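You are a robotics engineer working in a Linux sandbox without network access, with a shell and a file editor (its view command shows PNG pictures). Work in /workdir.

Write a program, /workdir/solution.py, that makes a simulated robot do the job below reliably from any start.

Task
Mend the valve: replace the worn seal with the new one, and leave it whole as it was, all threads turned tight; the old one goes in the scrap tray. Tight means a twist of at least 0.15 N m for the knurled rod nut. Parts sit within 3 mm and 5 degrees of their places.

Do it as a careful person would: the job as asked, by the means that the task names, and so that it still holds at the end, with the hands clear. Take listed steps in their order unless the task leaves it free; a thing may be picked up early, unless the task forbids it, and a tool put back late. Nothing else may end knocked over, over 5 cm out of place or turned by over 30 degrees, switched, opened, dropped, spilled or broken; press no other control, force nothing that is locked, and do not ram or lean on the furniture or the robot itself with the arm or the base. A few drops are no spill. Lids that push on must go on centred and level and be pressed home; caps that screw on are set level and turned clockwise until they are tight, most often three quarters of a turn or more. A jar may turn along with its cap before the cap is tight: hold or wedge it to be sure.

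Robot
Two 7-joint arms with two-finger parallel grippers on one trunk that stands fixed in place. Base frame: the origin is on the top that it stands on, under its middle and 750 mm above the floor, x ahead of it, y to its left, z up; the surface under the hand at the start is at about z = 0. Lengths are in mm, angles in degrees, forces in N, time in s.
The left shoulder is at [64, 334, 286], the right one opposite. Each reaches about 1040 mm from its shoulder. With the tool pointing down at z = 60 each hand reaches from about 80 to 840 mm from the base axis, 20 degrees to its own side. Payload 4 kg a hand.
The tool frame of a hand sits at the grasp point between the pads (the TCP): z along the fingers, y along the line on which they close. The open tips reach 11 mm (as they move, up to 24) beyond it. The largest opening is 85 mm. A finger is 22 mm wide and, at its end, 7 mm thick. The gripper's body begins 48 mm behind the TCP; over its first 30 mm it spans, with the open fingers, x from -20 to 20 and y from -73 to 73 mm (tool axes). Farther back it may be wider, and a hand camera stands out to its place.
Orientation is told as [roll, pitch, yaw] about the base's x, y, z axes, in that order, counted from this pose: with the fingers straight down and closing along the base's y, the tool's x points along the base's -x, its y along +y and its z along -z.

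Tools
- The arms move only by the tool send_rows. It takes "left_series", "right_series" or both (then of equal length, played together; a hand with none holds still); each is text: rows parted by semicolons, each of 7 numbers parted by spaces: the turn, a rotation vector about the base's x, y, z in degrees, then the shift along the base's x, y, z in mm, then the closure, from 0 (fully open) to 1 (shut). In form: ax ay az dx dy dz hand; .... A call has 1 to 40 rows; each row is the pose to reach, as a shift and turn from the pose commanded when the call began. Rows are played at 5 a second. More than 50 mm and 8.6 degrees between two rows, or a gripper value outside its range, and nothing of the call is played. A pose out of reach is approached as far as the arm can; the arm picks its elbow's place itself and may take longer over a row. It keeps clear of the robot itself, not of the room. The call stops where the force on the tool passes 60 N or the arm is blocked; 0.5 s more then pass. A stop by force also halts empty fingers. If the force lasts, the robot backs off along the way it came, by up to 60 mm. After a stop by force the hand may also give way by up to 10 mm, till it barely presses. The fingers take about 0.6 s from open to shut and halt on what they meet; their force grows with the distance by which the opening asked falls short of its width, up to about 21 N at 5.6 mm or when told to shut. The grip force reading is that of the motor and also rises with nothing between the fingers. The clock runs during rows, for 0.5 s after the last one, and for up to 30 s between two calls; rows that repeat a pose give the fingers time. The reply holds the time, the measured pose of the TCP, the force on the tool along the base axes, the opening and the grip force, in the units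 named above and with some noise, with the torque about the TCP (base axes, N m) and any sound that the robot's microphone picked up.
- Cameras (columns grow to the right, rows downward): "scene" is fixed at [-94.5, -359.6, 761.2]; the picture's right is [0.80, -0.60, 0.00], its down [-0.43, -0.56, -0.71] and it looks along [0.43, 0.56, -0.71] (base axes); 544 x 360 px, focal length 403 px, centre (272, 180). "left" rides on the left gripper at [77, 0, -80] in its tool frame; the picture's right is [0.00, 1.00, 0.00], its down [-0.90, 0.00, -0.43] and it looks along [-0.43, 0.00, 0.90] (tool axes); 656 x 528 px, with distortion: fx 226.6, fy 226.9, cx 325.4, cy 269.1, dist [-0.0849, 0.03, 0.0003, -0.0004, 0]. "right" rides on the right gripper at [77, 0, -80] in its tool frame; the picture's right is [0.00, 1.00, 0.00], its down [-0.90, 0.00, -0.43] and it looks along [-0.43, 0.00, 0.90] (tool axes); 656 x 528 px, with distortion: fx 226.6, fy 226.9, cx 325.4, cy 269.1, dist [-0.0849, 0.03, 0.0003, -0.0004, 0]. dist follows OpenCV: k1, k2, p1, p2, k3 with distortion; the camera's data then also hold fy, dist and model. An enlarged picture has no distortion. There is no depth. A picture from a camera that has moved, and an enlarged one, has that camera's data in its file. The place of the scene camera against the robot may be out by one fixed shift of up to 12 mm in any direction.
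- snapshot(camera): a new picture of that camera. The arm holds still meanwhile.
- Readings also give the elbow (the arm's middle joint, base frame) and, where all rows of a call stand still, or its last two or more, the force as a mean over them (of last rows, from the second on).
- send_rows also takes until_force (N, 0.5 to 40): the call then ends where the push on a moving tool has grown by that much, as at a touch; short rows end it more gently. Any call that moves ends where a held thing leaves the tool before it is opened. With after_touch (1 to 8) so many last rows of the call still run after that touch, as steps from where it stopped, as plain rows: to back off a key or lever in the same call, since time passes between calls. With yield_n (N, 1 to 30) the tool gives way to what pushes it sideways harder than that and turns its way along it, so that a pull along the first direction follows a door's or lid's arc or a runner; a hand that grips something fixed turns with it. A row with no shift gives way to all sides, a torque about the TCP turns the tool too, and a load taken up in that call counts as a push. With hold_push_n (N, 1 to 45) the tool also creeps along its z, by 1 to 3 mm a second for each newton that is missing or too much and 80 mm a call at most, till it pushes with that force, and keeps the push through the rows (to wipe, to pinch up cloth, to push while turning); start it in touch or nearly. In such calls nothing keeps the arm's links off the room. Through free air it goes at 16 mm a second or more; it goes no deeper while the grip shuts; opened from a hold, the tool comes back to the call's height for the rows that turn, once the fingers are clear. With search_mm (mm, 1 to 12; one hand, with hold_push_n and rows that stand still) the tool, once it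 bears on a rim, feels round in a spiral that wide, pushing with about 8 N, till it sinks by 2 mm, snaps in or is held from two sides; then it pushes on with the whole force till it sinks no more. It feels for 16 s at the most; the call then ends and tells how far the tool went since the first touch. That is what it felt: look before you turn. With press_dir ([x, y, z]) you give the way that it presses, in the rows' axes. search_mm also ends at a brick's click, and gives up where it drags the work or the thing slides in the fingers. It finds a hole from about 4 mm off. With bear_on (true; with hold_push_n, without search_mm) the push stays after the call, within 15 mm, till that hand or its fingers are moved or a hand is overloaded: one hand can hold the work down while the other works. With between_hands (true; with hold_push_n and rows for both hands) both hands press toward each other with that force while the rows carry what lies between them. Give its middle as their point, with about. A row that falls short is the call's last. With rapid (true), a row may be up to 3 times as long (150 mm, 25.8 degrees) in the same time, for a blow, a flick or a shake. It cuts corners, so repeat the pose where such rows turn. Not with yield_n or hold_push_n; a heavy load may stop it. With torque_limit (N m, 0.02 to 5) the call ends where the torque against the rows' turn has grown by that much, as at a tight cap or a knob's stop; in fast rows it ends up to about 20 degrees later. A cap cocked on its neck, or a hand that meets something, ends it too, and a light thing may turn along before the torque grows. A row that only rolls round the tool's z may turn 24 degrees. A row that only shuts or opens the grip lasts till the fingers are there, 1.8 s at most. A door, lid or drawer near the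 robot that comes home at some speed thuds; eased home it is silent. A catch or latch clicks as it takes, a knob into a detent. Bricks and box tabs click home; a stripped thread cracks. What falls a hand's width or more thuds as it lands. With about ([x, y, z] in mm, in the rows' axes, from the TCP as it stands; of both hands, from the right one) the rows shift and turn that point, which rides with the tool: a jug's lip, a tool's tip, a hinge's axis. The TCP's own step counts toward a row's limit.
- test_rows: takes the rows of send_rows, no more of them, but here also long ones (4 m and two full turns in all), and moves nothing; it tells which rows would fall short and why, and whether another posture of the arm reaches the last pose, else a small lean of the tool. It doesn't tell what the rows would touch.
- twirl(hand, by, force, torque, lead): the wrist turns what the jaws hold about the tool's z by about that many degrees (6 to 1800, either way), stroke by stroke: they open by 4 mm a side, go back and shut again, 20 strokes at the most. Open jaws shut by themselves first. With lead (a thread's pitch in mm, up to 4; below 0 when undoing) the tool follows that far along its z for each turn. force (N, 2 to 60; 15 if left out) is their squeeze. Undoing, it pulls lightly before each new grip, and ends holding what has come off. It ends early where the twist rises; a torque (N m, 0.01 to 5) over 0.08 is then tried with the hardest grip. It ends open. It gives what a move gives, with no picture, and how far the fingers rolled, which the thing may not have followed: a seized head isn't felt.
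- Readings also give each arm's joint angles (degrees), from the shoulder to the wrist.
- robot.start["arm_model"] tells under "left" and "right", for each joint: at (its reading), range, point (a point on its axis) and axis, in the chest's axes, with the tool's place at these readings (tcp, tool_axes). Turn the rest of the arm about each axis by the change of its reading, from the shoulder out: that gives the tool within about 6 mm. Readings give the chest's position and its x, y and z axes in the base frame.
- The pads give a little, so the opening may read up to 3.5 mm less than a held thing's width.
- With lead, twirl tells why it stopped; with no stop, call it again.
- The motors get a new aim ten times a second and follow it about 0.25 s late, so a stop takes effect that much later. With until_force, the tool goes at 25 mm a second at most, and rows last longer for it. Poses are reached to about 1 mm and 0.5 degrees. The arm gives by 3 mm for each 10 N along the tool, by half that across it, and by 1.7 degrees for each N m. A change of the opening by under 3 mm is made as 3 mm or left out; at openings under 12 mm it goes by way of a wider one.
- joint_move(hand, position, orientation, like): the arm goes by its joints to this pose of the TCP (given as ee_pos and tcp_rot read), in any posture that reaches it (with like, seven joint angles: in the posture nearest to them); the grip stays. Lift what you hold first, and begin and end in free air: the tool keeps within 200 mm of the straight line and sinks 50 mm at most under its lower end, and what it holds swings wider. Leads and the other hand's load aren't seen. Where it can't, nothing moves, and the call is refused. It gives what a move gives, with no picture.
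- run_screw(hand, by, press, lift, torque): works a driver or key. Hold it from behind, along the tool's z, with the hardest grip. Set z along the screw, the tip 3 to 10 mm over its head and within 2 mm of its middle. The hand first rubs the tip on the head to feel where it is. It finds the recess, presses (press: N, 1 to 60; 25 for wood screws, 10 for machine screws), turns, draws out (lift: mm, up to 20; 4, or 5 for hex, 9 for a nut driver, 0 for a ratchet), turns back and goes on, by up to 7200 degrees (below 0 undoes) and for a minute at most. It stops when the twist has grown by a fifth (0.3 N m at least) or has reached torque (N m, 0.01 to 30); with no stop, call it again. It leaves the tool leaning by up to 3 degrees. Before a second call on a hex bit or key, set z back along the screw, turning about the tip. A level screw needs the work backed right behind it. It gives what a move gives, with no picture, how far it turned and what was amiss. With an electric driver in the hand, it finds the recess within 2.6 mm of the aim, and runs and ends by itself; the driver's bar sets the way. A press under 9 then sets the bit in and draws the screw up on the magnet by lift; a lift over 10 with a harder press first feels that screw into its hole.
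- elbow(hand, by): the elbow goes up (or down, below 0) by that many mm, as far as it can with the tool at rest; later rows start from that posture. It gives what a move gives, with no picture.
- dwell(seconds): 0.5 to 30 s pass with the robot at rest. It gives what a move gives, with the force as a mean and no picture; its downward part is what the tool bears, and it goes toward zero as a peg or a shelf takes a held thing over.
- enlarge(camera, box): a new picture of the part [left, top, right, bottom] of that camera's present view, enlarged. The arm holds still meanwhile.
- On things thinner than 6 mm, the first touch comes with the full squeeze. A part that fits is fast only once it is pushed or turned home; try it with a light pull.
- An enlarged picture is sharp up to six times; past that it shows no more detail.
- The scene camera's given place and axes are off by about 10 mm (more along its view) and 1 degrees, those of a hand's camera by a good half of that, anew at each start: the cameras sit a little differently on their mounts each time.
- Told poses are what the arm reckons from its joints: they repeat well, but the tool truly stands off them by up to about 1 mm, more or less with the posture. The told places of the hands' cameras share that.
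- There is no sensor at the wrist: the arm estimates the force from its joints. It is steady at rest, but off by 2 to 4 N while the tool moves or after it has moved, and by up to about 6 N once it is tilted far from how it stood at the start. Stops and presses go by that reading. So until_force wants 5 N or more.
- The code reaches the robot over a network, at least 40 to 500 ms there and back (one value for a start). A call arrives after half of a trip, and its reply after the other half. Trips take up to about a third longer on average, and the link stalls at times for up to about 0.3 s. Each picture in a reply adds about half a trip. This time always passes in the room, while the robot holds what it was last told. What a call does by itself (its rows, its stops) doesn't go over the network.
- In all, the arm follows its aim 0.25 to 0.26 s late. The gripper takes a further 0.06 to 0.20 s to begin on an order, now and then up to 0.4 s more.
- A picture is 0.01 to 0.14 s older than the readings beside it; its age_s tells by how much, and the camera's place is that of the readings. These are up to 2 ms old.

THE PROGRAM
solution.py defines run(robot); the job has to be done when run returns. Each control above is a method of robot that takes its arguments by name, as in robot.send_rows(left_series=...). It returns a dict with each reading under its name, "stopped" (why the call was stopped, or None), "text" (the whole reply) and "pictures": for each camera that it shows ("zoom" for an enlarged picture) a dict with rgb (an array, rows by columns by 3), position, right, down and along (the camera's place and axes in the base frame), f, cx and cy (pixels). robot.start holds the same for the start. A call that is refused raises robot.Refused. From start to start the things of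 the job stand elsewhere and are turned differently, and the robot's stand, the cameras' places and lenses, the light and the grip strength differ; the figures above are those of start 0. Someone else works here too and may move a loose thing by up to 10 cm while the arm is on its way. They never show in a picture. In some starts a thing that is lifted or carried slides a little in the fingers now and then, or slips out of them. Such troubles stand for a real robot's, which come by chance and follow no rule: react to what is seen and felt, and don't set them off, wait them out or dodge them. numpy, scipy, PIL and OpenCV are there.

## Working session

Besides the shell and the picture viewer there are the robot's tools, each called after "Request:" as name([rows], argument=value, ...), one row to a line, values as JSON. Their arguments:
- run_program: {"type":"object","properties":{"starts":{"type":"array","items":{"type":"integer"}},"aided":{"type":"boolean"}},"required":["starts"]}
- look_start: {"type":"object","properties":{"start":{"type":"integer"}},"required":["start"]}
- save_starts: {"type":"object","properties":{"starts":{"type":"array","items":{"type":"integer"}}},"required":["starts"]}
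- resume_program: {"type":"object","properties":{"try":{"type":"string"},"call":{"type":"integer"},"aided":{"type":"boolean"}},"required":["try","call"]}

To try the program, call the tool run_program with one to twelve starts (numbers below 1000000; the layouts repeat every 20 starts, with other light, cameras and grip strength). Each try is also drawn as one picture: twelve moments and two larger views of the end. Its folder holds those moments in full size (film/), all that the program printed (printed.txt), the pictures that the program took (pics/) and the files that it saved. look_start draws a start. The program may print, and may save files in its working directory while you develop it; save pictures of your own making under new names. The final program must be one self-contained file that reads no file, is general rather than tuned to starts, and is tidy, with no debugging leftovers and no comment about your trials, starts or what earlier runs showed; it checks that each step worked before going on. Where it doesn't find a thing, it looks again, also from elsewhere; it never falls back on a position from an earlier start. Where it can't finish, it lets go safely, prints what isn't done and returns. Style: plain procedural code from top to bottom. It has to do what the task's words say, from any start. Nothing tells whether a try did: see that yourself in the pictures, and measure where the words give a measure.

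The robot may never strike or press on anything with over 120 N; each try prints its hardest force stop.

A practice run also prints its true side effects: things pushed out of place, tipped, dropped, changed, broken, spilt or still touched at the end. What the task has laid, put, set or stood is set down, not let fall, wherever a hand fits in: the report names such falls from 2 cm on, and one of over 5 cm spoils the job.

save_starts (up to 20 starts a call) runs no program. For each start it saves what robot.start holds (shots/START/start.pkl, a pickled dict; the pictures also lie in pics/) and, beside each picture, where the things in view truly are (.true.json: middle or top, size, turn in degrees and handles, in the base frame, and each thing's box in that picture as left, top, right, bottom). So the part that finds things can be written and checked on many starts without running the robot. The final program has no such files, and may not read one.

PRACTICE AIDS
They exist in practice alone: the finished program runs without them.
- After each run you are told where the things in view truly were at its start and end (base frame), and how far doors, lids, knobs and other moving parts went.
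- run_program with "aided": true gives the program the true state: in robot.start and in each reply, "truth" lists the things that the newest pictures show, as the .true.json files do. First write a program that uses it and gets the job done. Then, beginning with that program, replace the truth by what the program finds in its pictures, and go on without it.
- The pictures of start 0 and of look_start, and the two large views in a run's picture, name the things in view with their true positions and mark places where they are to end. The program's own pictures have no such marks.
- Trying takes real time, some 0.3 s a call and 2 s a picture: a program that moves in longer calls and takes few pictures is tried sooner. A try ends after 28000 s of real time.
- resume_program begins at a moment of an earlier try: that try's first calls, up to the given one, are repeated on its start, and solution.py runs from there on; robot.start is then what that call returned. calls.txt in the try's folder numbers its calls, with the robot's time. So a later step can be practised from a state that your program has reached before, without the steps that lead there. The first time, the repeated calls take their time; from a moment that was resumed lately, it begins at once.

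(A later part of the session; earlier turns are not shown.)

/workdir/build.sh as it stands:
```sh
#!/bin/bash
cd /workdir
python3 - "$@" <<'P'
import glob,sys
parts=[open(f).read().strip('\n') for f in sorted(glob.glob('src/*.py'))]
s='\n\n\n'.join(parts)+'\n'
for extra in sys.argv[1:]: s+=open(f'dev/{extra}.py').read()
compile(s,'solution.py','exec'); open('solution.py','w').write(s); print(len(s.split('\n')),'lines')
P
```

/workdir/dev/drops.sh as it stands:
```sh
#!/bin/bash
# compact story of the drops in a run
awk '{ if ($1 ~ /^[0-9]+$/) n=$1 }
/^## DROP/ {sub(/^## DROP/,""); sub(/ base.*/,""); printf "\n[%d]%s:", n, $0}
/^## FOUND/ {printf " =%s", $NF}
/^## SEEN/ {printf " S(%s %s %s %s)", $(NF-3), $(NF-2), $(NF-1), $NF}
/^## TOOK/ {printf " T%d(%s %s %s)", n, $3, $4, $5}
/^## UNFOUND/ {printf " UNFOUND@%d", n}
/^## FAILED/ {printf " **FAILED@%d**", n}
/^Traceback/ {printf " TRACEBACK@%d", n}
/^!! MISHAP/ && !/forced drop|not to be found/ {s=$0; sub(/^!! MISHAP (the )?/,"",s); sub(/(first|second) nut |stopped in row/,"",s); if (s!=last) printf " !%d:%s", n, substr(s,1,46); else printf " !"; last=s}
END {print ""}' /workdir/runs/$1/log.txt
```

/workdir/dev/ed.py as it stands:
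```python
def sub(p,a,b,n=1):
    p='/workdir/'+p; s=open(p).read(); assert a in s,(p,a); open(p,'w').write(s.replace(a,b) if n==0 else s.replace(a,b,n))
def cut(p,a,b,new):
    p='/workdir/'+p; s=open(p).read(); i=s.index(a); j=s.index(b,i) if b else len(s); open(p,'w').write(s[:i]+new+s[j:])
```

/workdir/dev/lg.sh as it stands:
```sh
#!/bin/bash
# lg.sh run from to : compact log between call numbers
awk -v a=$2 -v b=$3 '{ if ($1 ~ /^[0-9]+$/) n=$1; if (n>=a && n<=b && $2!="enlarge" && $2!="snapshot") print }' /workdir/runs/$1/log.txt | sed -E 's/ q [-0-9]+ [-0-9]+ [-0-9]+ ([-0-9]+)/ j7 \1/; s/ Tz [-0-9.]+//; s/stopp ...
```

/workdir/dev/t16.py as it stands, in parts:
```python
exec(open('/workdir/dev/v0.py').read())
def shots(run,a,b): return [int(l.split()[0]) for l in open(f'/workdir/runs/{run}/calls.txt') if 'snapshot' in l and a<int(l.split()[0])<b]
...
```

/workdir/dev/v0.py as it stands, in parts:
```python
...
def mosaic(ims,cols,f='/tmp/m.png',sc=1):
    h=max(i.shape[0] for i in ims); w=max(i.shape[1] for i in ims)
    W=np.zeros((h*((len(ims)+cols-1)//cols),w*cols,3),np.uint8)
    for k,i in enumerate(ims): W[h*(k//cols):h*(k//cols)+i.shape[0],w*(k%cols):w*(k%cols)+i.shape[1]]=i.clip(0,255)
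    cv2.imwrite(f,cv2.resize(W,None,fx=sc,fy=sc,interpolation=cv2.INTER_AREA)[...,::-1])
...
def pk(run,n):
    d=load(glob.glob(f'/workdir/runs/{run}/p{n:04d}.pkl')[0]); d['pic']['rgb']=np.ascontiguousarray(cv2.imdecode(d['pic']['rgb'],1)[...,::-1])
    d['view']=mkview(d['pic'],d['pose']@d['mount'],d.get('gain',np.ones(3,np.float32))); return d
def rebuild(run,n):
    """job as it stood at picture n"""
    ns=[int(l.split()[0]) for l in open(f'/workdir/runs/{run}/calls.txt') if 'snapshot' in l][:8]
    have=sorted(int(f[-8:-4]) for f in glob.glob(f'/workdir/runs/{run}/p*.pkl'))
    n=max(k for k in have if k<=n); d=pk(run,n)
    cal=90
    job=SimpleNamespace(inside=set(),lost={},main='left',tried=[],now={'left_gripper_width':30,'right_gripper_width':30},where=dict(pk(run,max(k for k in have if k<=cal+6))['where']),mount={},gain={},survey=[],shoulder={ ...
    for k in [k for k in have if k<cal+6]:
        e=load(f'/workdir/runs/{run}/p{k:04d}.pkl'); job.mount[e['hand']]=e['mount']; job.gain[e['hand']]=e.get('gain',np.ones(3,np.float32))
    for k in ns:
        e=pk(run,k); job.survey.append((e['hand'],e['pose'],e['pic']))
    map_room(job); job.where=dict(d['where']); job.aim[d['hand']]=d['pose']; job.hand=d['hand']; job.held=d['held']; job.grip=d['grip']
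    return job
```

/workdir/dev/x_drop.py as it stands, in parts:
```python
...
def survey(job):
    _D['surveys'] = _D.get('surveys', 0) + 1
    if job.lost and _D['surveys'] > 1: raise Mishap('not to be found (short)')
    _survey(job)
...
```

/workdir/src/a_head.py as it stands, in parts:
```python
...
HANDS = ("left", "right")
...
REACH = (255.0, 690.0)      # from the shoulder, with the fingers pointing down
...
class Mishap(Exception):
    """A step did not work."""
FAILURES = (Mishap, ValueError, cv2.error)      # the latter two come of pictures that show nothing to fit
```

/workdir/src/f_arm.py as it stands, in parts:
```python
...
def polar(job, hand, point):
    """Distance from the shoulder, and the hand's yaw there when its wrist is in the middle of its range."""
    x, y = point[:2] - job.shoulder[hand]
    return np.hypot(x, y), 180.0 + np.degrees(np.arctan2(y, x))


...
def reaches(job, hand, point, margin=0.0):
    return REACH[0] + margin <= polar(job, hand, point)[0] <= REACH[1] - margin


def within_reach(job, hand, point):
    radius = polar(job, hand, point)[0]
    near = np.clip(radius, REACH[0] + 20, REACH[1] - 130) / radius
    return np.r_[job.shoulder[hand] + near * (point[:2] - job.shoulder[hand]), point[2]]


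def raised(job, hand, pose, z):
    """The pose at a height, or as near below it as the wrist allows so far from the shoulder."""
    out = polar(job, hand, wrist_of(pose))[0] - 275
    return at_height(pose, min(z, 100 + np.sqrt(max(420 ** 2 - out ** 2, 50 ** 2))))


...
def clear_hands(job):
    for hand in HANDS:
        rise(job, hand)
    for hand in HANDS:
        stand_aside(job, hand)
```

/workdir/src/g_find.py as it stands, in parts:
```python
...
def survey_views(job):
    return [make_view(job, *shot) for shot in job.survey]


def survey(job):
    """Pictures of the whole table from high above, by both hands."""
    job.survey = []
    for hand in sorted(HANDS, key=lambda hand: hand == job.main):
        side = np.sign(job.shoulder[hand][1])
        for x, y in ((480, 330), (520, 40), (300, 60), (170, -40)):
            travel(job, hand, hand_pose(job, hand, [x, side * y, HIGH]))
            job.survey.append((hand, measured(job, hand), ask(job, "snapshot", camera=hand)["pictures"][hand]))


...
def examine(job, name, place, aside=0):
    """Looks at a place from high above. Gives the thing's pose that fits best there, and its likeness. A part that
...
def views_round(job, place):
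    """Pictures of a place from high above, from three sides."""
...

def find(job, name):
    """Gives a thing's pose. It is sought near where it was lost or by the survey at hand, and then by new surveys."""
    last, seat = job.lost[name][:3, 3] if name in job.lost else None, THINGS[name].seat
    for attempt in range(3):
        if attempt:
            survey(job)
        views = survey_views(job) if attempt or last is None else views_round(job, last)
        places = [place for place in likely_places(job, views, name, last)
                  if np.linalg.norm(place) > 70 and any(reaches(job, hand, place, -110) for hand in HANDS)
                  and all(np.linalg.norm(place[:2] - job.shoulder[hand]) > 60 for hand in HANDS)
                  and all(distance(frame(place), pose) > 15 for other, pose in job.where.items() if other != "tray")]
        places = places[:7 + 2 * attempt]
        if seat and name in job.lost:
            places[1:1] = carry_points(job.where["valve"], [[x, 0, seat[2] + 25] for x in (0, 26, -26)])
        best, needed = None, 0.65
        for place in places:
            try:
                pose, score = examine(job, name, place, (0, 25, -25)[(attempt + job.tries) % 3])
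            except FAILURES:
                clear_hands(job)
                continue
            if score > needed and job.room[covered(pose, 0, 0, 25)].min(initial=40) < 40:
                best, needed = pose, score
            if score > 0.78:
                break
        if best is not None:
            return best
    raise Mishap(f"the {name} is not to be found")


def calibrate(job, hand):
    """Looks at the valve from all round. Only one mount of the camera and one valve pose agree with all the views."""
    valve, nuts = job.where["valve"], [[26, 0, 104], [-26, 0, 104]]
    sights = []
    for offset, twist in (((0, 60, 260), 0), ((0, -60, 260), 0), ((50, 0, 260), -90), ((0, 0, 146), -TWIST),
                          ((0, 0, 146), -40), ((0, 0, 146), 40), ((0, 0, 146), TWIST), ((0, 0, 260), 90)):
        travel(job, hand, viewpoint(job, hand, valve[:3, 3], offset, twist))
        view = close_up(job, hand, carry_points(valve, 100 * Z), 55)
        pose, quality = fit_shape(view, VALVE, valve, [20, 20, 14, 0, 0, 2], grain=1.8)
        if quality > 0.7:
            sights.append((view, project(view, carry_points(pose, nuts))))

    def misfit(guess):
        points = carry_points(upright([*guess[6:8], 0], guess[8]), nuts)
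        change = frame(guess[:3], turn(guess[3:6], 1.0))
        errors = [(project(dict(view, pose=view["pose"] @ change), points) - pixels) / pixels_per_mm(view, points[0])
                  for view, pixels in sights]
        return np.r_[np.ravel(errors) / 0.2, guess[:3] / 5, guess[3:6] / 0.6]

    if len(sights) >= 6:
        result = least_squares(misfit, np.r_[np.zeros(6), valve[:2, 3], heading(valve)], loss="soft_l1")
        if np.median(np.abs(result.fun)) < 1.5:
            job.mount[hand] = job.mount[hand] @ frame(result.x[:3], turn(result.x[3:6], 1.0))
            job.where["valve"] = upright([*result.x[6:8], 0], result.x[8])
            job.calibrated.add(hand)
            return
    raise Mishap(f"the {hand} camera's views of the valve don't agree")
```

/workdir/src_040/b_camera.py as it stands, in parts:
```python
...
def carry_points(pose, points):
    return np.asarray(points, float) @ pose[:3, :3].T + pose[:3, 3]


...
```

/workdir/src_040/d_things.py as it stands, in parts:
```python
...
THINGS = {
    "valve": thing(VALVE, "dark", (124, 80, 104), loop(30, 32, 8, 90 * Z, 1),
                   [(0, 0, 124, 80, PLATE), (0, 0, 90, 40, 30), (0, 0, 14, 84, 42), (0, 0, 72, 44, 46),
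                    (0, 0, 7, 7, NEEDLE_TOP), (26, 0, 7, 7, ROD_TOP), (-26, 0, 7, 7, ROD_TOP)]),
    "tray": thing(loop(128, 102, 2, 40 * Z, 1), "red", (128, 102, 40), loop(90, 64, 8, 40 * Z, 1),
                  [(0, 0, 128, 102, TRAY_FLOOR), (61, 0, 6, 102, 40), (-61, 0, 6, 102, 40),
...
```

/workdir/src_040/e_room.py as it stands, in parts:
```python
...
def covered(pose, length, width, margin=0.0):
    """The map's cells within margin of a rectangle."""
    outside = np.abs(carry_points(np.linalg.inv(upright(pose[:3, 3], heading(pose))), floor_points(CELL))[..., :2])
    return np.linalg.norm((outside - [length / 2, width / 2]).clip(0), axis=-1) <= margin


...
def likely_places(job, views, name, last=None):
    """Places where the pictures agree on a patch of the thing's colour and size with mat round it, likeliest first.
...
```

View /tmp/m.png

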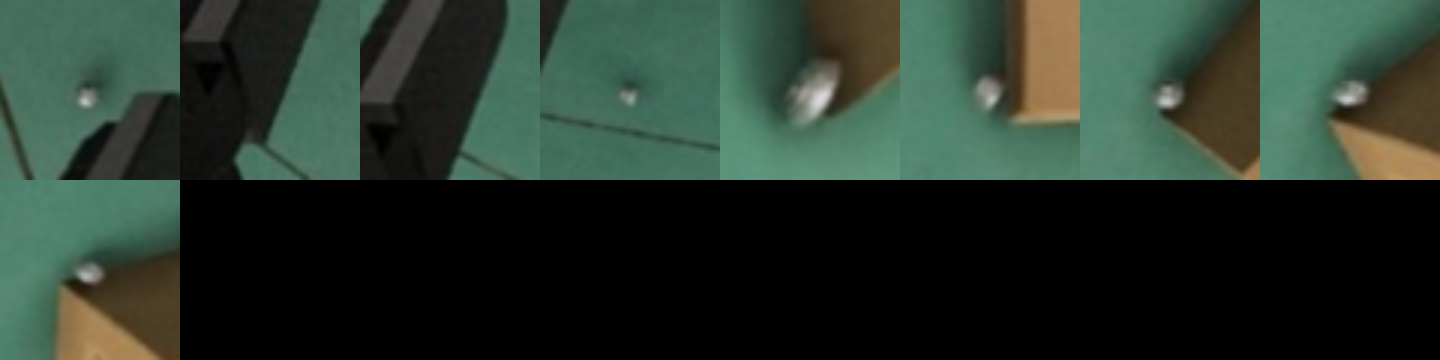

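View /tmp/m2.png

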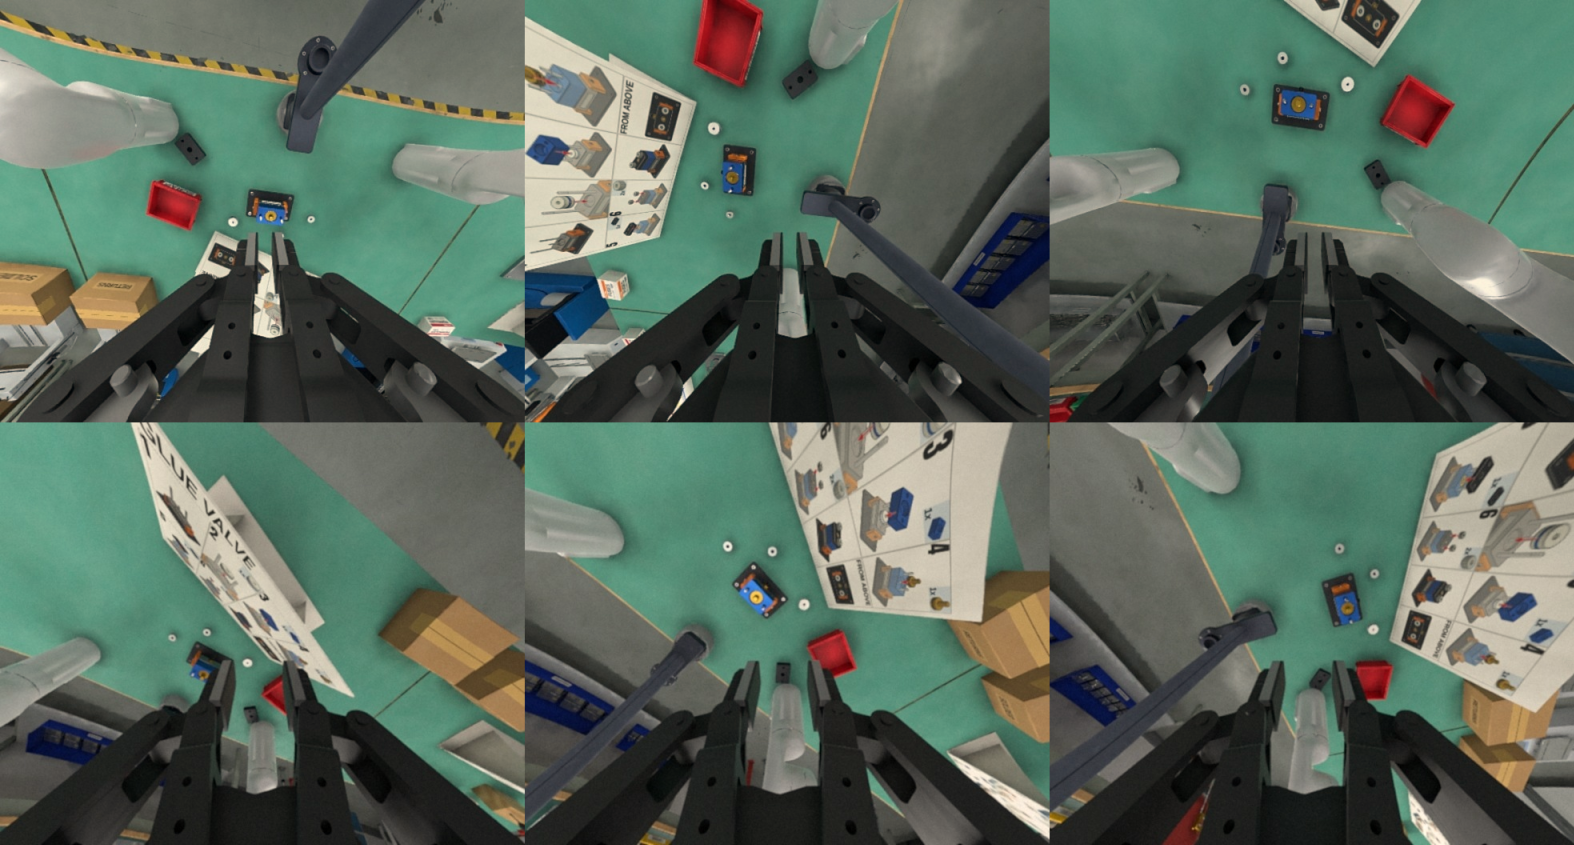

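```bash
cd /workdir; python3 - <<'P'
exec(open('/workdir/dev/ed.py').read())
cut('src/g_find.py','def find(job, name):','def calibrate(job, hand):','''def worth_a_look(job, place, ruled_out):
    """Tells whether a place is near enough to a hand, and neither on the robot, on a known thing nor ruled out."""
    taken = [(np.zeros(2), 70)] + [(job.shoulder[hand], 60) for hand in HANDS] + [(old[:2], 15) for old in ruled_out]
    taken += [(pose[:2, 3], 15) for name, pose in job.where.items() if name != "tray"]
    return (any(reaches(job, hand, place, -110) for hand in HANDS)
            and all(np.linalg.norm(place[:2] - centre) > radius for centre, radius in taken))


def find(job, name):
    """Gives a thing's pose. It is sought near where it was lost or by the survey at hand, and then by new surveys."""
    last, seat, ruled_out = job.lost[name][:3, 3] if name in job.lost else None, THINGS[name].seat, []
    for attempt in range(3):
        if attempt:
            survey(job)
        views = survey_views(job) if attempt or last is None else views_round(job, last)
        places = [place for place in likely_places(job, views, name, last) if worth_a_look(job, place, ruled_out)][:8]
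        if seat and name in job.lost:
            places[1:1] = carry_points(job.where["valve"], [[x, 0, seat[2] + 25] for x in (0, 26, -26)])
        best, needed = None, 0.65
        for place in places:
            try:
                pose, score = examine(job, name, place, (0, 25, -25)[(attempt + job.tries) % 3])
            except FAILURES:
                clear_hands(job)
                continue
            if score < 0.5:
                ruled_out.append(place)
            if score > needed and job.room[covered(pose, 0, 0, 25)].min(initial=40) < 40:
                best, needed = pose, score
            if needed > 0.78:
                break
        if best is not None:
            return best
    raise Mishap(f"the {name} is not to be found")


''')
sub('src/g_find.py','for x, y in ((480, 330), (520, 40), (300, 60), (170, -40)):','for x, y in ((370, 520), (480, 330), (520, 40), (300, 60), (170, -40)):')
cut('src/f_arm.py','def within_reach(job, hand, point):','def raised(','''def within_reach(job, hand, point):
    """The point, or one near it, that keeps off the other arm and that the hand reaches at any height."""
    for each in sorted(HANDS, key=lambda each: each == hand):
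        radius = polar(job, each, point)[0]
        wanted = np.clip(radius, REACH[0] + 20, REACH[1] - 130) if each == hand else max(radius, 220)
        point = np.r_[job.shoulder[each] + wanted / radius * (point[:2] - job.shoulder[each]), point[2]]
    return point


''')
sub('dev/v0.py',"if 'snapshot' in l][:8]","if 'snapshot' in l][:10 if run>='043' else 8]")
sub('dev/v0.py',"    cal=90\n","    cal=94 if run>='043' else 90\n")
sub('dev/x_drop.py',"_D['surveys'] > 1","_D['surveys'] > 2")
P
./build.sh; python3 dev/lint.py | grep -v "shadow\|unused local"; awk 'length>120' src/*.py; grep -n "within_reach" src/*.py
```

```text
1521 lines
unused ['NUT', 'NUT_BELOW', 'SEAL', 'run']
long []
src/f_arm.py:38:def within_reach(job, hand, point):
src/f_arm.py:147:        stops[1:1] = [frame(within_reach(job, hand, wrist_of(pose)) - wrist_of(pose)) @ pose for pose in stops]
src/f_arm.py:185:        nearer = within_reach(job, hand, np.r_[start[:2, 3], HIGH])
src/g_find.py:57:    return hand_pose(job, hand, within_reach(job, hand, point), twist)
```

```bash
cd /workdir
./build.sh hook x_drop
```

```text
1660 lines
```

Request:
run_program(starts=[281,282,288,289,291,292,283,286])

```text
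start 281: the program ran to its end; ended at 2675 s after 1184 calls; force stops 0; side effects: gv nut1 on the floor; gv worn seal was dropped, not set down; picture: runs/043_start281/film.png
truly, at the start (base frame, mm): new seal middle [148.0, 147.0, 7.0], turned -136.0 degrees; air barrel middle [240.0, 72.0, 60.0], turned -90.0 degrees; brass piston middle [240.0, 72.0, 76.0], turned -90.0 degrees; end cover middle [240.0, 72.0, 82.0], turned -90.0 degrees; knurled rod nut middle [240.0, 98.0, 97.0], turned -90.0 degrees; knurled rod nut middle [240.0, 46.0, 97.0], turned -90.0 degrees; scrap tray top [240.0, -118.0, 4.0], turned -69.0 degrees; valve leaflet middle [443.0, -46.0, 133.0], turned -91.0 degrees; scrap tray middle [240.0, -118.0, 20.0], turned -69.0 degrees
truly, at the end (base frame, mm): 
FAILED take_off first nut 84 351
drops 14

start 282: the program ran to its end; ended at 2540 s after 1157 calls; force stops 0; side effects: gv barrel on the floor; gv nut1 on the floor; picture: runs/043_start282/film.png
truly, at the start (base frame, mm): new seal middle [230.0, -244.0, 7.0], turned -143.0 degrees; air barrel middle [380.0, 13.0, 60.0], turned 45.0 degrees; brass piston middle [380.0, 13.0, 76.0], turned 45.0 degrees; end cover middle [380.0, 13.0, 82.0], turned 45.0 degrees; knurled rod nut middle [362.0, -6.0, 97.0], turned 45.0 degrees; knurled rod nut middle [399.0, 31.0, 97.0], turned 45.0 degrees; scrap tray top [581.0, 204.0, 4.0], turned 45.0 degrees; valve leaflet middle [252.0, 208.0, 133.0], turned 43.0 degrees; scrap tray middle [581.0, 204.0, 20.0], turned 45.0 degrees
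truly, at the end (base frame, mm): 
FAILED take_off second nut 196 473
FAILED put_on barrel 773 877
drops 12

start 288: the program ran to its end; ended at 2606 s after 1198 calls; force stops 0; side effects: none; picture: runs/043_start288/film.png
truly, at the start (base frame, mm): new seal middle [303.0, -128.0, 7.0], turned -178.0 degrees; air barrel middle [240.0, -28.0, 60.0], turned -90.0 degrees; brass piston middle [240.0, -28.0, 76.0], turned -90.0 degrees; end cover middle [240.0, -28.0, 82.0], turned -90.0 degrees; knurled rod nut middle [240.0, -2.0, 97.0], turned -90.0 degrees; knurled rod nut middle [240.0, -54.0, 97.0], turned -90.0 degrees; scrap tray top [267.0, -295.0, 4.0], turned -106.0 degrees; valve leaflet middle [509.0, -17.0, 133.0], turned -111.0 degrees; supply carton middle [665.0, -508.0, 55.0], turned -87.0 degrees; scrap tray middle [267.0, -295.0, 20.0], turned -106.0 degrees
truly, at the end (base frame, mm): 
drops 15

start 289: the program ran to its end; ended at 2947 s after 1333 calls; force stops 0; side effects: none; picture: runs/043_start289/film.png
truly, at the start (base frame, mm): new seal middle [127.0, 180.0, 7.0], turned 139.0 degrees; air barrel middle [190.0, 72.0, 60.0], turned -90.0 degrees; brass piston middle [190.0, 72.0, 76.0], turned -90.0 degrees; end cover middle [190.0, 72.0, 82.0], turned -90.0 degrees; knurled rod nut middle [190.0, 98.0, 97.0], turned -90.0 degrees; knurled rod nut middle [190.0, 46.0, 97.0], turned -90.0 degrees; scrap tray top [261.0, -170.0, 4.0], turned -71.0 degrees; valve leaflet middle [505.0, -32.0, 133.0], turned -98.0 degrees; scrap tray middle [261.0, -170.0, 20.0], turned -71.0 degrees; supply carton middle [615.0, -408.0, 55.0], turned -87.0 degrees
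truly, at the end (base frame, mm): new seal middle [416.0, 855.0, 14.0], turned -132.0 degrees; air barrel middle [190.0, 72.0, 60.0], turned -90.0 degrees; brass piston middle [190.0, 72.0, 76.0], turned 82.0 degrees; end cover middle [190.0, 72.0, 82.0], turned -90.0 degrees; knurled rod nut middle [281.0, 91.0, 7.0], turned 28.0 degrees; knurled rod nut middle [280.0, 21.0, 7.0], turned -148.0 degrees; worn seal middle [270.0, 161.0, 7.0], turned -113.0 degrees; scrap tray top [261.0, -170.0, 4.0], turned -71.0 degrees; valve leaflet middle [505.0, -32.0, 133.0], turned -98.0 degrees; scrap tray middle [261.0, -170.0, 20.0], turned -71.0 degrees
FAILED put_on new seal 648 876
drops 13

start 291: the program ran to its end; ended at 3243 s after 1393 calls; force stops 0; side effects: none; picture: runs/043_start291/film.png
truly, at the start (base frame, mm): new seal middle [273.0, 212.0, 7.0], turned -11.0 degrees; air barrel middle [240.0, 72.0, 60.0], turned -90.0 degrees; brass piston middle [240.0, 72.0, 76.0], turned -90.0 degrees; end cover middle [240.0, 72.0, 82.0], turned -90.0 degrees; knurled rod nut middle [240.0, 98.0, 97.0], turned -90.0 degrees; knurled rod nut middle [240.0, 46.0, 97.0], turned -90.0 degrees; scrap tray top [175.0, -152.0, 4.0], turned -129.0 degrees; valve leaflet middle [486.0, 68.0, 133.0], turned -99.0 degrees; parts box middle [690.0, 542.0, 23.0], turned -97.0 degrees
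truly, at the end (base frame, mm): new seal middle [276.0, -60.0, 14.0], turned 175.0 degrees; air barrel middle [306.0, -190.0, 14.0], turned -72.0 degrees; brass piston middle [138.0, -40.0, 15.0], turned 101.0 degrees; end cover middle [341.0, 290.0, 8.0], turned 22.0 degrees; knurled rod nut middle [240.0, -40.0, 7.0], turned 148.0 degrees; knurled rod nut middle [290.0, -90.0, 7.0], turned -126.0 degrees; worn seal middle [346.0, 389.0, 7.0], turned -90.0 degrees; scrap tray top [175.0, -153.0, 4.0], turned -129.0 degrees; scrap tray middle [175.0, -153.0, 20.0], turned -129.0 degrees; valve leaflet middle [486.0, 68.0, 133.0], turned -99.0 degrees
FAILED put_on new seal 639 942
drops 10

start 292: the program ran to its end; ended at 2248 s after 1056 calls; force stops 0; side effects: gv worn seal was dropped, not set down; picture: runs/043_start292/film.png
truly, at the start (base frame, mm): new seal middle [230.0, 177.0, 7.0], turned -143.0 degrees; air barrel middle [240.0, 22.0, 60.0], turned -90.0 degrees; brass piston middle [240.0, 22.0, 76.0], turned -90.0 degrees; end cover middle [240.0, 22.0, 82.0], turned -90.0 degrees; knurled rod nut middle [240.0, 48.0, 97.0], turned -90.0 degrees; knurled rod nut middle [240.0, -4.0, 97.0], turned -90.0 degrees; scrap tray top [301.0, -184.0, 4.0], turned -58.0 degrees; valve leaflet middle [563.0, 91.0, 133.0], turned -77.0 degrees; scrap tray middle [301.0, -184.0, 20.0], turned -58.0 degrees
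truly, at the end (base frame, mm): new seal middle [240.0, 22.0, 49.0], turned 53.0 degrees; air barrel middle [240.0, 22.0, 60.0], turned -90.0 degrees; brass piston middle [330.0, 90.0, 15.0], turned 159.0 degrees; end cover middle [120.0, 70.0, 8.0], turned -128.0 degrees; knurled rod nut middle [330.0, 20.0, 7.0], turned 55.0 degrees; knurled rod nut middle [150.0, -40.0, 7.0], turned -85.0 degrees; worn seal middle [213.0, -101.0, 7.0], turned -62.0 degrees; scrap tray top [301.0, -184.0, 4.0], turned -58.0 degrees; valve leaflet middle [563.0, 91.0, 133.0], turned -77.0 degrees; scrap tray middle [301.0, -184.0, 20.0], turned -58.0 degrees
drops 16

start 283: the program ran to its end; ended at 2656 s after 1074 calls; force stops 0; side effects: none; picture: runs/043_start283/film.png
truly, at the start (base frame, mm): new seal middle [75.0, 95.0, 7.0], turned -88.0 degrees; air barrel middle [190.0, 72.0, 60.0], turned -90.0 degrees; brass piston middle [190.0, 72.0, 76.0], turned -90.0 degrees; end cover middle [190.0, 72.0, 82.0], turned -90.0 degrees; knurled rod nut middle [190.0, 98.0, 97.0], turned -90.0 degrees; knurled rod nut middle [190.0, 46.0, 97.0], turned -90.0 degrees; scrap tray top [182.0, -119.0, 4.0], turned -89.0 degrees; valve leaflet middle [463.0, -19.0, 133.0], turned -91.0 degrees; scrap tray middle [182.0, -119.0, 20.0], turned -89.0 degrees; parts box middle [640.0, 542.0, 23.0], turned -97.0 degrees
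truly, at the end (base frame, mm): new seal middle [190.0, 72.0, 49.0], turned -18.0 degrees; air barrel middle [190.0, 72.0, 60.0], turned 90.0 degrees; brass piston middle [190.0, 72.0, 76.0], turned 16.0 degrees; end cover middle [190.0, 72.0, 82.0], turned -90.0 degrees; knurled rod nut middle [100.0, 129.0, 7.0], turned -120.0 degrees; knurled rod nut middle [189.0, 180.0, 7.0], turned -159.0 degrees; worn seal middle [280.0, -10.0, 7.0], turned -102.0 degrees; scrap tray top [181.0, -119.0, 4.0], turned -89.0 degrees; scrap tray middle [181.0, -119.0, 20.0], turned -89.0 degrees; valve leaflet middle [463.0, -19.0, 133.0], turned -91.0 degrees
drops 13

start 286: the program ran to its end; ended at 2797 s after 1046 calls; force stops 0; side effects: none; picture: runs/043_start286/film.png
truly, at the start (base frame, mm): new seal middle [73.0, 76.0, 7.0], turned 145.0 degrees; air barrel middle [240.0, 122.0, 60.0], turned -90.0 degrees; brass piston middle [240.0, 122.0, 76.0], turned -90.0 degrees; end cover middle [240.0, 122.0, 82.0], turned -90.0 degrees; knurled rod nut middle [240.0, 148.0, 97.0], turned -90.0 degrees; knurled rod nut middle [240.0, 96.0, 97.0], turned -90.0 degrees; scrap tray top [310.0, -95.0, 4.0], turned -59.0 degrees; valve leaflet middle [568.0, 54.0, 133.0], turned -107.0 degrees; scrap tray middle [310.0, -95.0, 20.0], turned -59.0 degrees; parts box middle [690.0, 592.0, 23.0], turned -97.0 degrees
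truly, at the end (base frame, mm): new seal middle [240.0, 122.0, 49.0], turned 93.0 degrees; air barrel middle [240.0, 122.0, 60.0], turned 90.0 degrees; brass piston middle [240.0, 122.0, 76.0], turned 64.0 degrees; end cover middle [240.0, 122.0, 82.0], turned 90.0 degrees; knurled rod nut middle [231.0, 10.0, 7.0], turned -178.0 degrees; knurled rod nut middle [151.0, 120.0, 7.0], turned 135.0 degrees; worn seal middle [332.0, 60.0, 7.0], turned -52.0 degrees; scrap tray top [310.0, -95.0, 4.0], turned -59.0 degrees; scrap tray middle [310.0, -95.0, 20.0], turned -59.0 degrees; valve leaflet middle [568.0, 54.0, 133.0], turned -107.0 degrees
drops 12
```

```bash
cd /workdir; for s in 281 282 283 286 288 289 291 292; do echo "== $s"; bash dev/drops.sh 043_start$s | cut -c1-520; done; grep -l "leant on\|blocked" runs/04[23]*/log.txt
```

```text
== 281

[144] 1 first nut at -2 91 142: UNFOUND@344 **FAILED@351**
[410] 2 second nut at -2 91 41: S(6 106 11 t90) T437(r w22 lean-0) S(-408 -166 7 t0) =ok
[472] 3 cover at 64 -25 146: S(179 -148 8 t0) T501(r w70 lean0) S(136 -71 8 t0) =ok
[530] 4 piston at -0 0 129: =inside
[572] 5 second nut at -408 -165 359: S(-683 -170 7 t180) T602(r w22 lean-15) S(-433 -224 11 t90) T666(r w22 lean-30) S(-433 -131 11 t90) T700(r w22 lean20) S(-405 -162 7 t0) =ok
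[753] 6 barrel at 130 15 151: S(309 110 14 t0) T782(l w71 lean-30) S(185 -140 14 t0) =ok
[816] 7 worn seal at -72 91 125: S(0 69 7 t0) =ok
[842] 8 new seal at 74 91 149: S(56 133 7 t0) =ok
[891] 9 barrel at 0 -0 102: =inside
[918] 10 piston at -2 111 159: S(4 110 14 t0) T946(MISS w0 lean-0) S(65 106 14 t0) =ok
[988] 11 cover at 120 -63 147: S(127 -64 8 t0) =ok
[1033] 12 cover at 88 111 24: S(169 -89 8 t0) =ok
[1063] 13 piston at 36 42 159: S(164 -39 11 t115) T1092(r w12 lean0) S(-424 -146 14 t0) =ok !1126:is not where it was S(106 -6 7 t0) =ok
[1150] 14 second nut at 106 -6 116: S(124 -10 7 t0) =ok
== 282

[141] 1 first nut at 26 -27 143: S(29 -40 13 t180) T172(r w22 lean-30) S(-22 -120 7 t0) =ok
[253] 2 second nut at -19 -12 143: UNFOUND@464 **FAILED@473**
[501] 3 cover at 0 -0 139: =inside
[537] 4 piston at 59 -1 159: S(75 -1 19 t18) T565(r w12 lean0) S(127 11 14 t0) =ok
[594] 5 barrel at -0 0 109: =inside
[627] 6 worn seal at 0 -0 103: =inside !661:new seal is not between the fingers S(-327 -118 7 t0) =ok
[690] 7 new seal at -327 -118 150: S(-316 -114 7 t0) =ok
[738] 8 first nut at 26 -69 146: S(15 -162 7 t0) =ok
[783] 9 barrel at -10 -1 152: !794:barrel does not show in its place UNFOUND@870 **FAILED@877** !885:is not where it was S(16 -59 7 t0) T912(l w22 lean-0) S(28 -113 7 t0) =ok
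[958] 10 new seal at -0 -0 137: =inside
[996] 11 worn seal at -0 -0 150: !1007:worn seal does not show in its place S(81 -107 7 t0) =ok
[1046] 12 first nut at 25 -17 146: !1057:does not show in its place S(26 -20 53 t4) T1118(l w22 lean-0) S(42 -98 7 t0) =ok
== 283

[153] 1 first nut at 107 1 143: S(-218 -52 11 t90) T223(r w24 lean-15) S(-541 -234 7 t0) =ok
[310] 2 second nut at 107 1 51: S(108 -6 7 t0) =ok
[338] 3 first nut at -541 -234 127: S(-579 -247 11 t90) T366(r w22 lean-15) S(-370 -205 7 t0) =ok !400:is not between the fingers S(-303 -137 7 t0) T427(l w22 lean-0) S(-80 -100 7 t0) =ok
[474] 4 cover at 0 0 146: =inside
[512] 5 piston at -32 -99 51: S(-12 -109 14 t0) =ok
[545] 6 second nut at 99 -6 146: S(110 9 11 t90) T574(r w14 lean-0) S(-89 -102 11 t90) T607(r w22 lean-0) S(-382 -203 7 t0) =ok
[676] 7 worn seal at -0 -0 115: =inside
[715] 8 new seal at -0 0 110: =inside
[743] 9 first nut at 44 -32 146: S(44 -82 7 t0) =ok
[789] 10 barrel at -372 -150 157: S(-376 -60 14 t180) T819(r w70 lean-30) S(-483 -257 22 t90) T853(r w70 lean40) S(-469 -207 22 t90) T888(r w70 lean0) S(-423 -260 14 t0) =ok
[942] 11 piston at -8 -91 159: S(-120 -120 14 t0) =ok
[989] 12 cover at 0 0 98: S(128 -119 8 t0) =ok
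[1040] 13 first nut at 40 -33 146: S(131 -117 7 t0) =ok
== 286

[152] 1 first nut at -2 89 60: S(-54 112 7 t180) T179(MISS w0 lean-15) S(-106 141 7 t180) T206(r w22 lean-30) S(131 -153 11 t90) T242(r w22 lean-0) S(119 -142 7 t0) =ok
[327] 2 second nut at -2 89 70: S(-1 89 7 t0) =ok
[355] 3 first nut at 94 -94 146: S(111 -120 7 t0) =ok
[401] 4 cover at 78 -111 30: S(78 -101 8 t0) =ok
[431] 5 piston at -31 44 159: S(-29 55 11 t115) T459(r w30 lean0) !461:right hand stopped:  9 (right hand): the held  S(-29 58 11 t115) T489(r w30 lean-0) S(-323 -139 14 t0) =ok =ok
[527] 6 second nut at -2 89 146: S(-2 89 7 t0) =ok
[567] 7 barrel at -0 -0 143: =inside
[601] 8 worn seal at -0 -0 113: =inside
[644] 9 new seal at 1 -0 88: S(-122 49 7 t0) =ok
[711] 10 barrel at 0 -0 152: !722:barrel does not show in its place S(72 -82 25 t163) T747(r w44 lean-0) S(15 -163 35 t90) !778:right hand fell short of its goal S(16 -162 35 t90) T811(l w44 lean60) S(189 -129 14 t0) =ok
[879] 11 piston at -110 -90 159: S(-130 -95 14 t0) T907(r w30 lean-0) S(-92 102 14 t0) =ok !950:cover is not where it was S(103 -119 8 t0) =ok
[976] 12 cover at 82 -89 146: S(77 -64 35 t90) T1005(r w44 lean-15) S(130 -144 8 t0) =ok
== 288

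[143] 1 first nut at 38 -90 65: S(75 -58 7 t180) T172(l w22 lean-15) S(211 -188 11 t90) T208(l w22 lean20) S(61 -97 7 t0) =ok
[293] 2 second nut at -41 44 144: S(-34 90 11 t90) T322(l w22 lean0) S(348 -212 7 t0) =ok
[358] 3 first nut at 40 -48 146: !369:does not show in its place S(64 -59 7 t180) T394(l w22 lean-15) S(173 -149 11 t90) T430(l w22 lean-0) S(58 -102 7 t0) =ok
[478] 4 cover at -11 23 146: S(-12 120 8 t0) T505(l w44 lean-15) S(129 0 8 t0) =ok
[538] 5 piston at -42 100 135: S(-41 105 14 t0) =ok !567:left hand stopped:  4 (left hand): the held th S(311 -113 7 t180) T594(l w22 lean-30) S(124 -148 11 t90) T630(l w22 lean20) S(106 -105 7 t0) =ok
[665] 6 second nut at 83 -93 146: S(87 -101 7 t0) =ok
[706] 7 barrel at 0 0 105: =inside
[739] 8 worn seal at 0 -0 103: =inside
[776] 9 new seal at -25 -15 149: !787:new seal does not show in its place S(17 -150 7 t0) T813(l w28 lean-30) S(129 -100 7 t0) =ok
[865] 10 first nut at 38 -90 146: S(25 -79 7 t0) =ok
[912] 11 barrel at -0 -0 100: =inside
[940] 12 piston at -37 91 159: S(-47 56 11 t115) T969(l w30 lean-0) S(365 -203 14 t0) =ok
[1022] 13 cover at 106 -3 146: S(97 2 12 t3) T1050(r w70 lean-0) S(125 8 8 t0) =ok
[1112] 14 cover at -42 120 146: S(-30 126 8 t0) T1140(l w44 lean-0) !1144:left hand stopped:  7 (left hand): the held th S(192 18 8 t0) =ok =ok
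[1176] 15 piston at -41 100 48: S(-32 110 14 t0) =ok
== 289

[147] 1 first nut at 17 25 143: S(48 147 7 t180) T177(r w22 lean-30) S(356 202 11 t90) T212(r w22 lean40) S(379 201 7 t0) =ok
[297] 2 second nut at -25 8 142: S(86 196 7 t0) T346(r w22 lean-30) S(2 103 7 t0) =ok
[399] 3 cover at 0 -0 139: =inside
[434] 4 piston at -19 21 159: S(-11 10 87 t0) T462(l w12 lean-0) S(79 100 15 t0) =ok
[495] 5 second nut at -23 20 146: !506:does not show in its place S(-21 21 79 t4) T543(r w22 lean-0) S(-18 106 7 t0) =ok
[588] 6 barrel at -0 0 120: =inside
[621] 7 worn seal at -0 0 126: =inside
[660] 8 new seal at -51 -25 149: UNFOUND@869 **FAILED@876**
[891] 9 first nut at -82 9 146: S(-89 -57 7 t0) T920(r w22 lean-0) S(-47 162 7 t0) =ok
[970] 10 barrel at 132 -50 121: S(133 -49 14 t0) =ok
[1017] 11 piston at 61 83 159: S(40 57 11 t115) T1045(r w30 lean-0) S(379 204 14 t0) =ok
[1102] 12 cover at -48 -120 146: S(-32 -97 8 t0) T1131(r w44 lean-0) S(52 130 8 t0) =ok
[1183] 13 first nut at -37 3 146: S(-126 4 7 t180) T1214(r w22 lean-30) S(357 206 11 t90) T1252(r w23 lean-30) S(451 178 11 t90) T1285(r w22 lean-15) S(397 215 7 t0) =ok
== 291

[138] 1 first nut at -112 -0 146: S(-128 -112 7 t0) T167(l w22 lean-30) S(246 -116 7 t0) =ok
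[249] 2 second nut at -34 -1 143: S(-97 20 11 t90) T330(l w23 lean0) S(321 -199 7 t0) =ok
[367] 3 first nut at -12 -5 146: S(-12 -6 96 t3) T401(l w22 lean-0) S(-72 101 7 t0) =ok
[448] 4 cover at -0 0 128: =inside
[482] 5 piston at -46 50 159: S(-112 102 14 t0) =ok
[510] 6 second nut at 321 -199 125: S(344 -263 7 t0) =ok
[551] 7 barrel at -0 0 132: =inside
[586] 8 worn seal at 203 -107 149: S(125 -131 7 t0) T615(l w27 lean0) S(317 -106 7 t0) =ok !649:new seal is not between the fingers S(94 -110 7 t0) T678(l w28 lean20) S(-346 -11 7 t0) =ok
[716] 9 new seal at -29 -9 149: !727:new seal does not show in its place UNFOUND@935 **FAILED@942** !950:is not where it was S(-223 -31 11 t90) T1028(MISS w0 lean0) S(-223 -30 11 t90) T1095(MISS w0 lean40) S(-224 -32 11 t90) T1167(r w14 lean20) S(-264 -160 11 t90) T1203(r w14 lean-30) S(10 109 11 t90) T1289(r w14 lean0) S(126 -102 11 t90) T1324(l w22 lean-15) S(274 -206 7 t0) =ok
[1362] 10 first nut at 26 0 146: =inside
== 292

[142] 1 first nut at 24 -11 143: S(9 -47 11 t150) T171(r w22 lean-0) S(95 -115 11 t90) T208(r w22 lean-15) S(92 -117 7 t0) =ok
[289] 2 second nut at -21 -14 142: S(-18 -20 96 t4) T323(r w22 lean-0) S(8 -105 7 t0) =ok
[356] 3 first nut at 66 -63 146: S(82 -69 7 t0) =ok
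[399] 4 cover at 98 -100 99: S(103 -103 8 t0) =ok
[422] 5 piston at -0 -0 155: =inside
[460] 6 second nut at -5 -53 146: S(16 -133 7 t180) T491(r w22 lean-30) S(-191 -241 11 t90) T527(r w22 lean20) S(-203 -230 7 t0) =ok
[579] 7 barrel at -2 -150 32: S(8 -140 14 t0) =ok
[608] 8 worn seal at -112 20 149: S(-123 27 7 t0) =ok
[640] 9 new seal at 1 -0 70: S(-91 -179 7 t0) =ok
[692] 10 first nut at 41 51 146: S(45 95 7 t0) =ok
[741] 11 barrel at 0 -0 100: =inside
[769] 12 piston at -63 -82 159: S(-65 -83 14 t0) =ok
[815] 13 cover at 63 -60 146: !826:cover does not show in its place S(58 -62 12 t4) T850(r w70 lean-15) S(8 -104 8 t0) =ok
[901] 14 first nut at 18 -33 146: S(8 -64 7 t0) T929(r w22 lean-0) S(8 -107 7 t0) =ok
[974] 15 cover at -0 -0 138: =inside !996:right hand stopped:  5 (right hand): the held  =inside
[1029] 16 piston at -0 -0 128: =inside
```

```bash
cd /workdir; bash dev/lg.sh 043_start291 716 1100 200 | grep "seen at\|survey\|MISHAP\|SEEN\|TOOK" | head -70; cat > /tmp/a.py <<'P'
exec(open('/workdir/dev/v0.py').read())
run='043_start291'
ns=[int(l.split()[0]) for l in open(f'/workdir/runs/{run}/calls.txt') if 'snapshot' in l and 716<int(l.split()[0])<800]
print(ns, {k:v[:3,3].round() for k,v in pk(run,ns[0])['where'].items()})
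mosaic([pk(run,n)['view']['rgb'] for n in ns[:3]],3,sc=0.8)
P
python3 /tmp/a.py
```

```text
!! MISHAP forced drop
!! MISHAP the new seal does not show in its place
  seen at 272 -60 0 : 274 -57 -3 tilt 34 s0.07 []
  seen at 240 72 67 : 239 72 42 tilt 13 s0.00 []
  seen at 240 98 67 : 240 72 46 tilt 14 s0.00 []
  seen at 240 46 67 : 239 73 40 tilt 12 s0.00 []
  seen at 224 96 0 : 239 72 43 tilt 17 s0.00 []
  seen at 208 16 0 : 210 21 -3 tilt 18 s0.37 []
  seen at 252 96 0 : 239 72 44 tilt 18 s0.00 []
  seen at 224 52 0 : 239 73 39 tilt 15 s0.00 []
  seen at 252 52 0 : 239 72 42 tilt 16 s0.00 []
  seen at 272 16 0 : 275 41 20 tilt 90 s0.53 []
  seen at 208 128 0 : 204 116 20 tilt 90 s0.31 []
>> survey
  seen at 272 16 0 : 275 29 3 tilt 83 s0.40 []
  seen at 240 72 67 : 240 73 41 tilt 12 s0.00 []
  seen at 240 98 67 : 240 72 44 tilt 13 s0.00 []
  seen at 240 46 67 : 240 73 44 tilt 14 s0.00 []
  seen at 268 -152 0 : 263 -146 36 tilt 91 s0.27 []
  seen at 208 208 0 : 208 211 7 tilt 0 s-0.00 []
  seen at 252 192 0 : 244 169 7 tilt 0 s-0.00 []
  seen at 48 136 0 : 67 131 7 tilt 0 s-0.00 []
  seen at 272 124 0 : 277 116 20 tilt 90 s0.33 []
  seen at 176 -72 0 : 185 -66 11 tilt 0 s-0.00 []
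  seen at 232 296 0 : 238 300 7 tilt 0 s-0.00 []
>> survey
  seen at 120 492 0 : 136 504 7 tilt 0 s-0.00 []
  seen at 240 72 67 : 240 73 41 tilt 12 s0.00 []
  seen at 240 98 67 : 238 73 37 tilt 13 s0.00 []
  seen at 240 46 67 : 240 73 40 tilt 12 s0.00 []
  seen at 604 260 0 : 600 257 14 tilt 90 s0.41 []
  seen at 252 440 0 : 268 440 7 tilt 0 s-0.00 []
  seen at 332 396 0 : 346 389 7 tilt 0 s-0.00 []
  seen at 68 -172 0 : 72 -164 7 tilt 0 s0.00 []
  seen at 180 -260 0 : 188 -239 7 tilt 0 s-0.00 []
  seen at 388 252 0 : 380 260 7 tilt 0 s-0.00 []
  seen at 140 -100 0 : 139 -94 7 tilt 0 s-0.00 []
!! MISHAP the new seal is not to be found
!! MISHAP the first nut is not where it was
  seen at 272 -60 0 : 280 -60 -27 tilt 53 s0.38 []
  seen at 240 72 115 : 241 66 142 tilt 16 s0.50 []
  seen at 240 98 115 : 254 107 125 tilt 30 s0.40 []
  seen at 240 46 115 : 240 64 143 tilt 6 s0.50 []
  seen at 208 16 0 : 209 18 -2 tilt 8 s0.42 []
  seen at 272 -152 0 : 271 -151 11 tilt 90 s0.72 []
  seen at 272 16 0 : 271 17 4 tilt 14 s0.47 []
  seen at 176 -68 0 : 177 -84 7 tilt 0 s0.00 []
  seen at 220 60 0 : 237 43 -1 tilt 77 s0.00 []
  seen at 224 204 0 : 233 200 7 tilt 0 s-0.00 []
  seen at 224 108 0 : 250 112 19 tilt 115 s0.00 []
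## SEEN first nut -223 -31 11 t90
## TOOK MISS w0 lean0
  seen at 268 -148 0 : 270 -151 11 tilt 90 s0.75 []
  seen at 240 72 115 : 242 67 139 tilt 14 s0.46 []
  seen at 240 98 115 : 249 102 126 tilt 150 s0.40 []
  seen at 240 46 115 : 239 64 147 tilt 15 s0.45 []
  seen at 268 -56 0 : 282 -56 13 tilt 115 s0.20 []
  seen at 208 16 0 : 207 17 13 tilt 0 s0.42 []
  seen at 272 16 0 : 270 18 -0 tilt 13 s0.46 []
  seen at 124 28 0 : 114 19 13 tilt 115 s-0.00 []
  seen at 48 -220 0 : 41 -215 11 tilt 90 s-0.00 []
  seen at 168 -240 0 : 160 -237 11 tilt 90 s-0.00 []
  seen at 172 -60 0 : 193 -77 11 tilt 90 s-0.00 []
## SEEN first nut -223 -30 11 t90
## TOOK MISS w0 lean40
[731, 733, 735] {'valve': array([240.,  72.,   0.]), 'tray': array([ 175., -152.,    0.]), 'first nut': array([240., -41.,   0.]), 'cover': array([341., 290.,   0.]), 'piston': array([138., -40.,   0.]), 'second nut': array([290., -90.,   0.]), 'barrel': array([ 301., -190.,    0.]), 'worn seal': array([346., 389.,   0.])}
```

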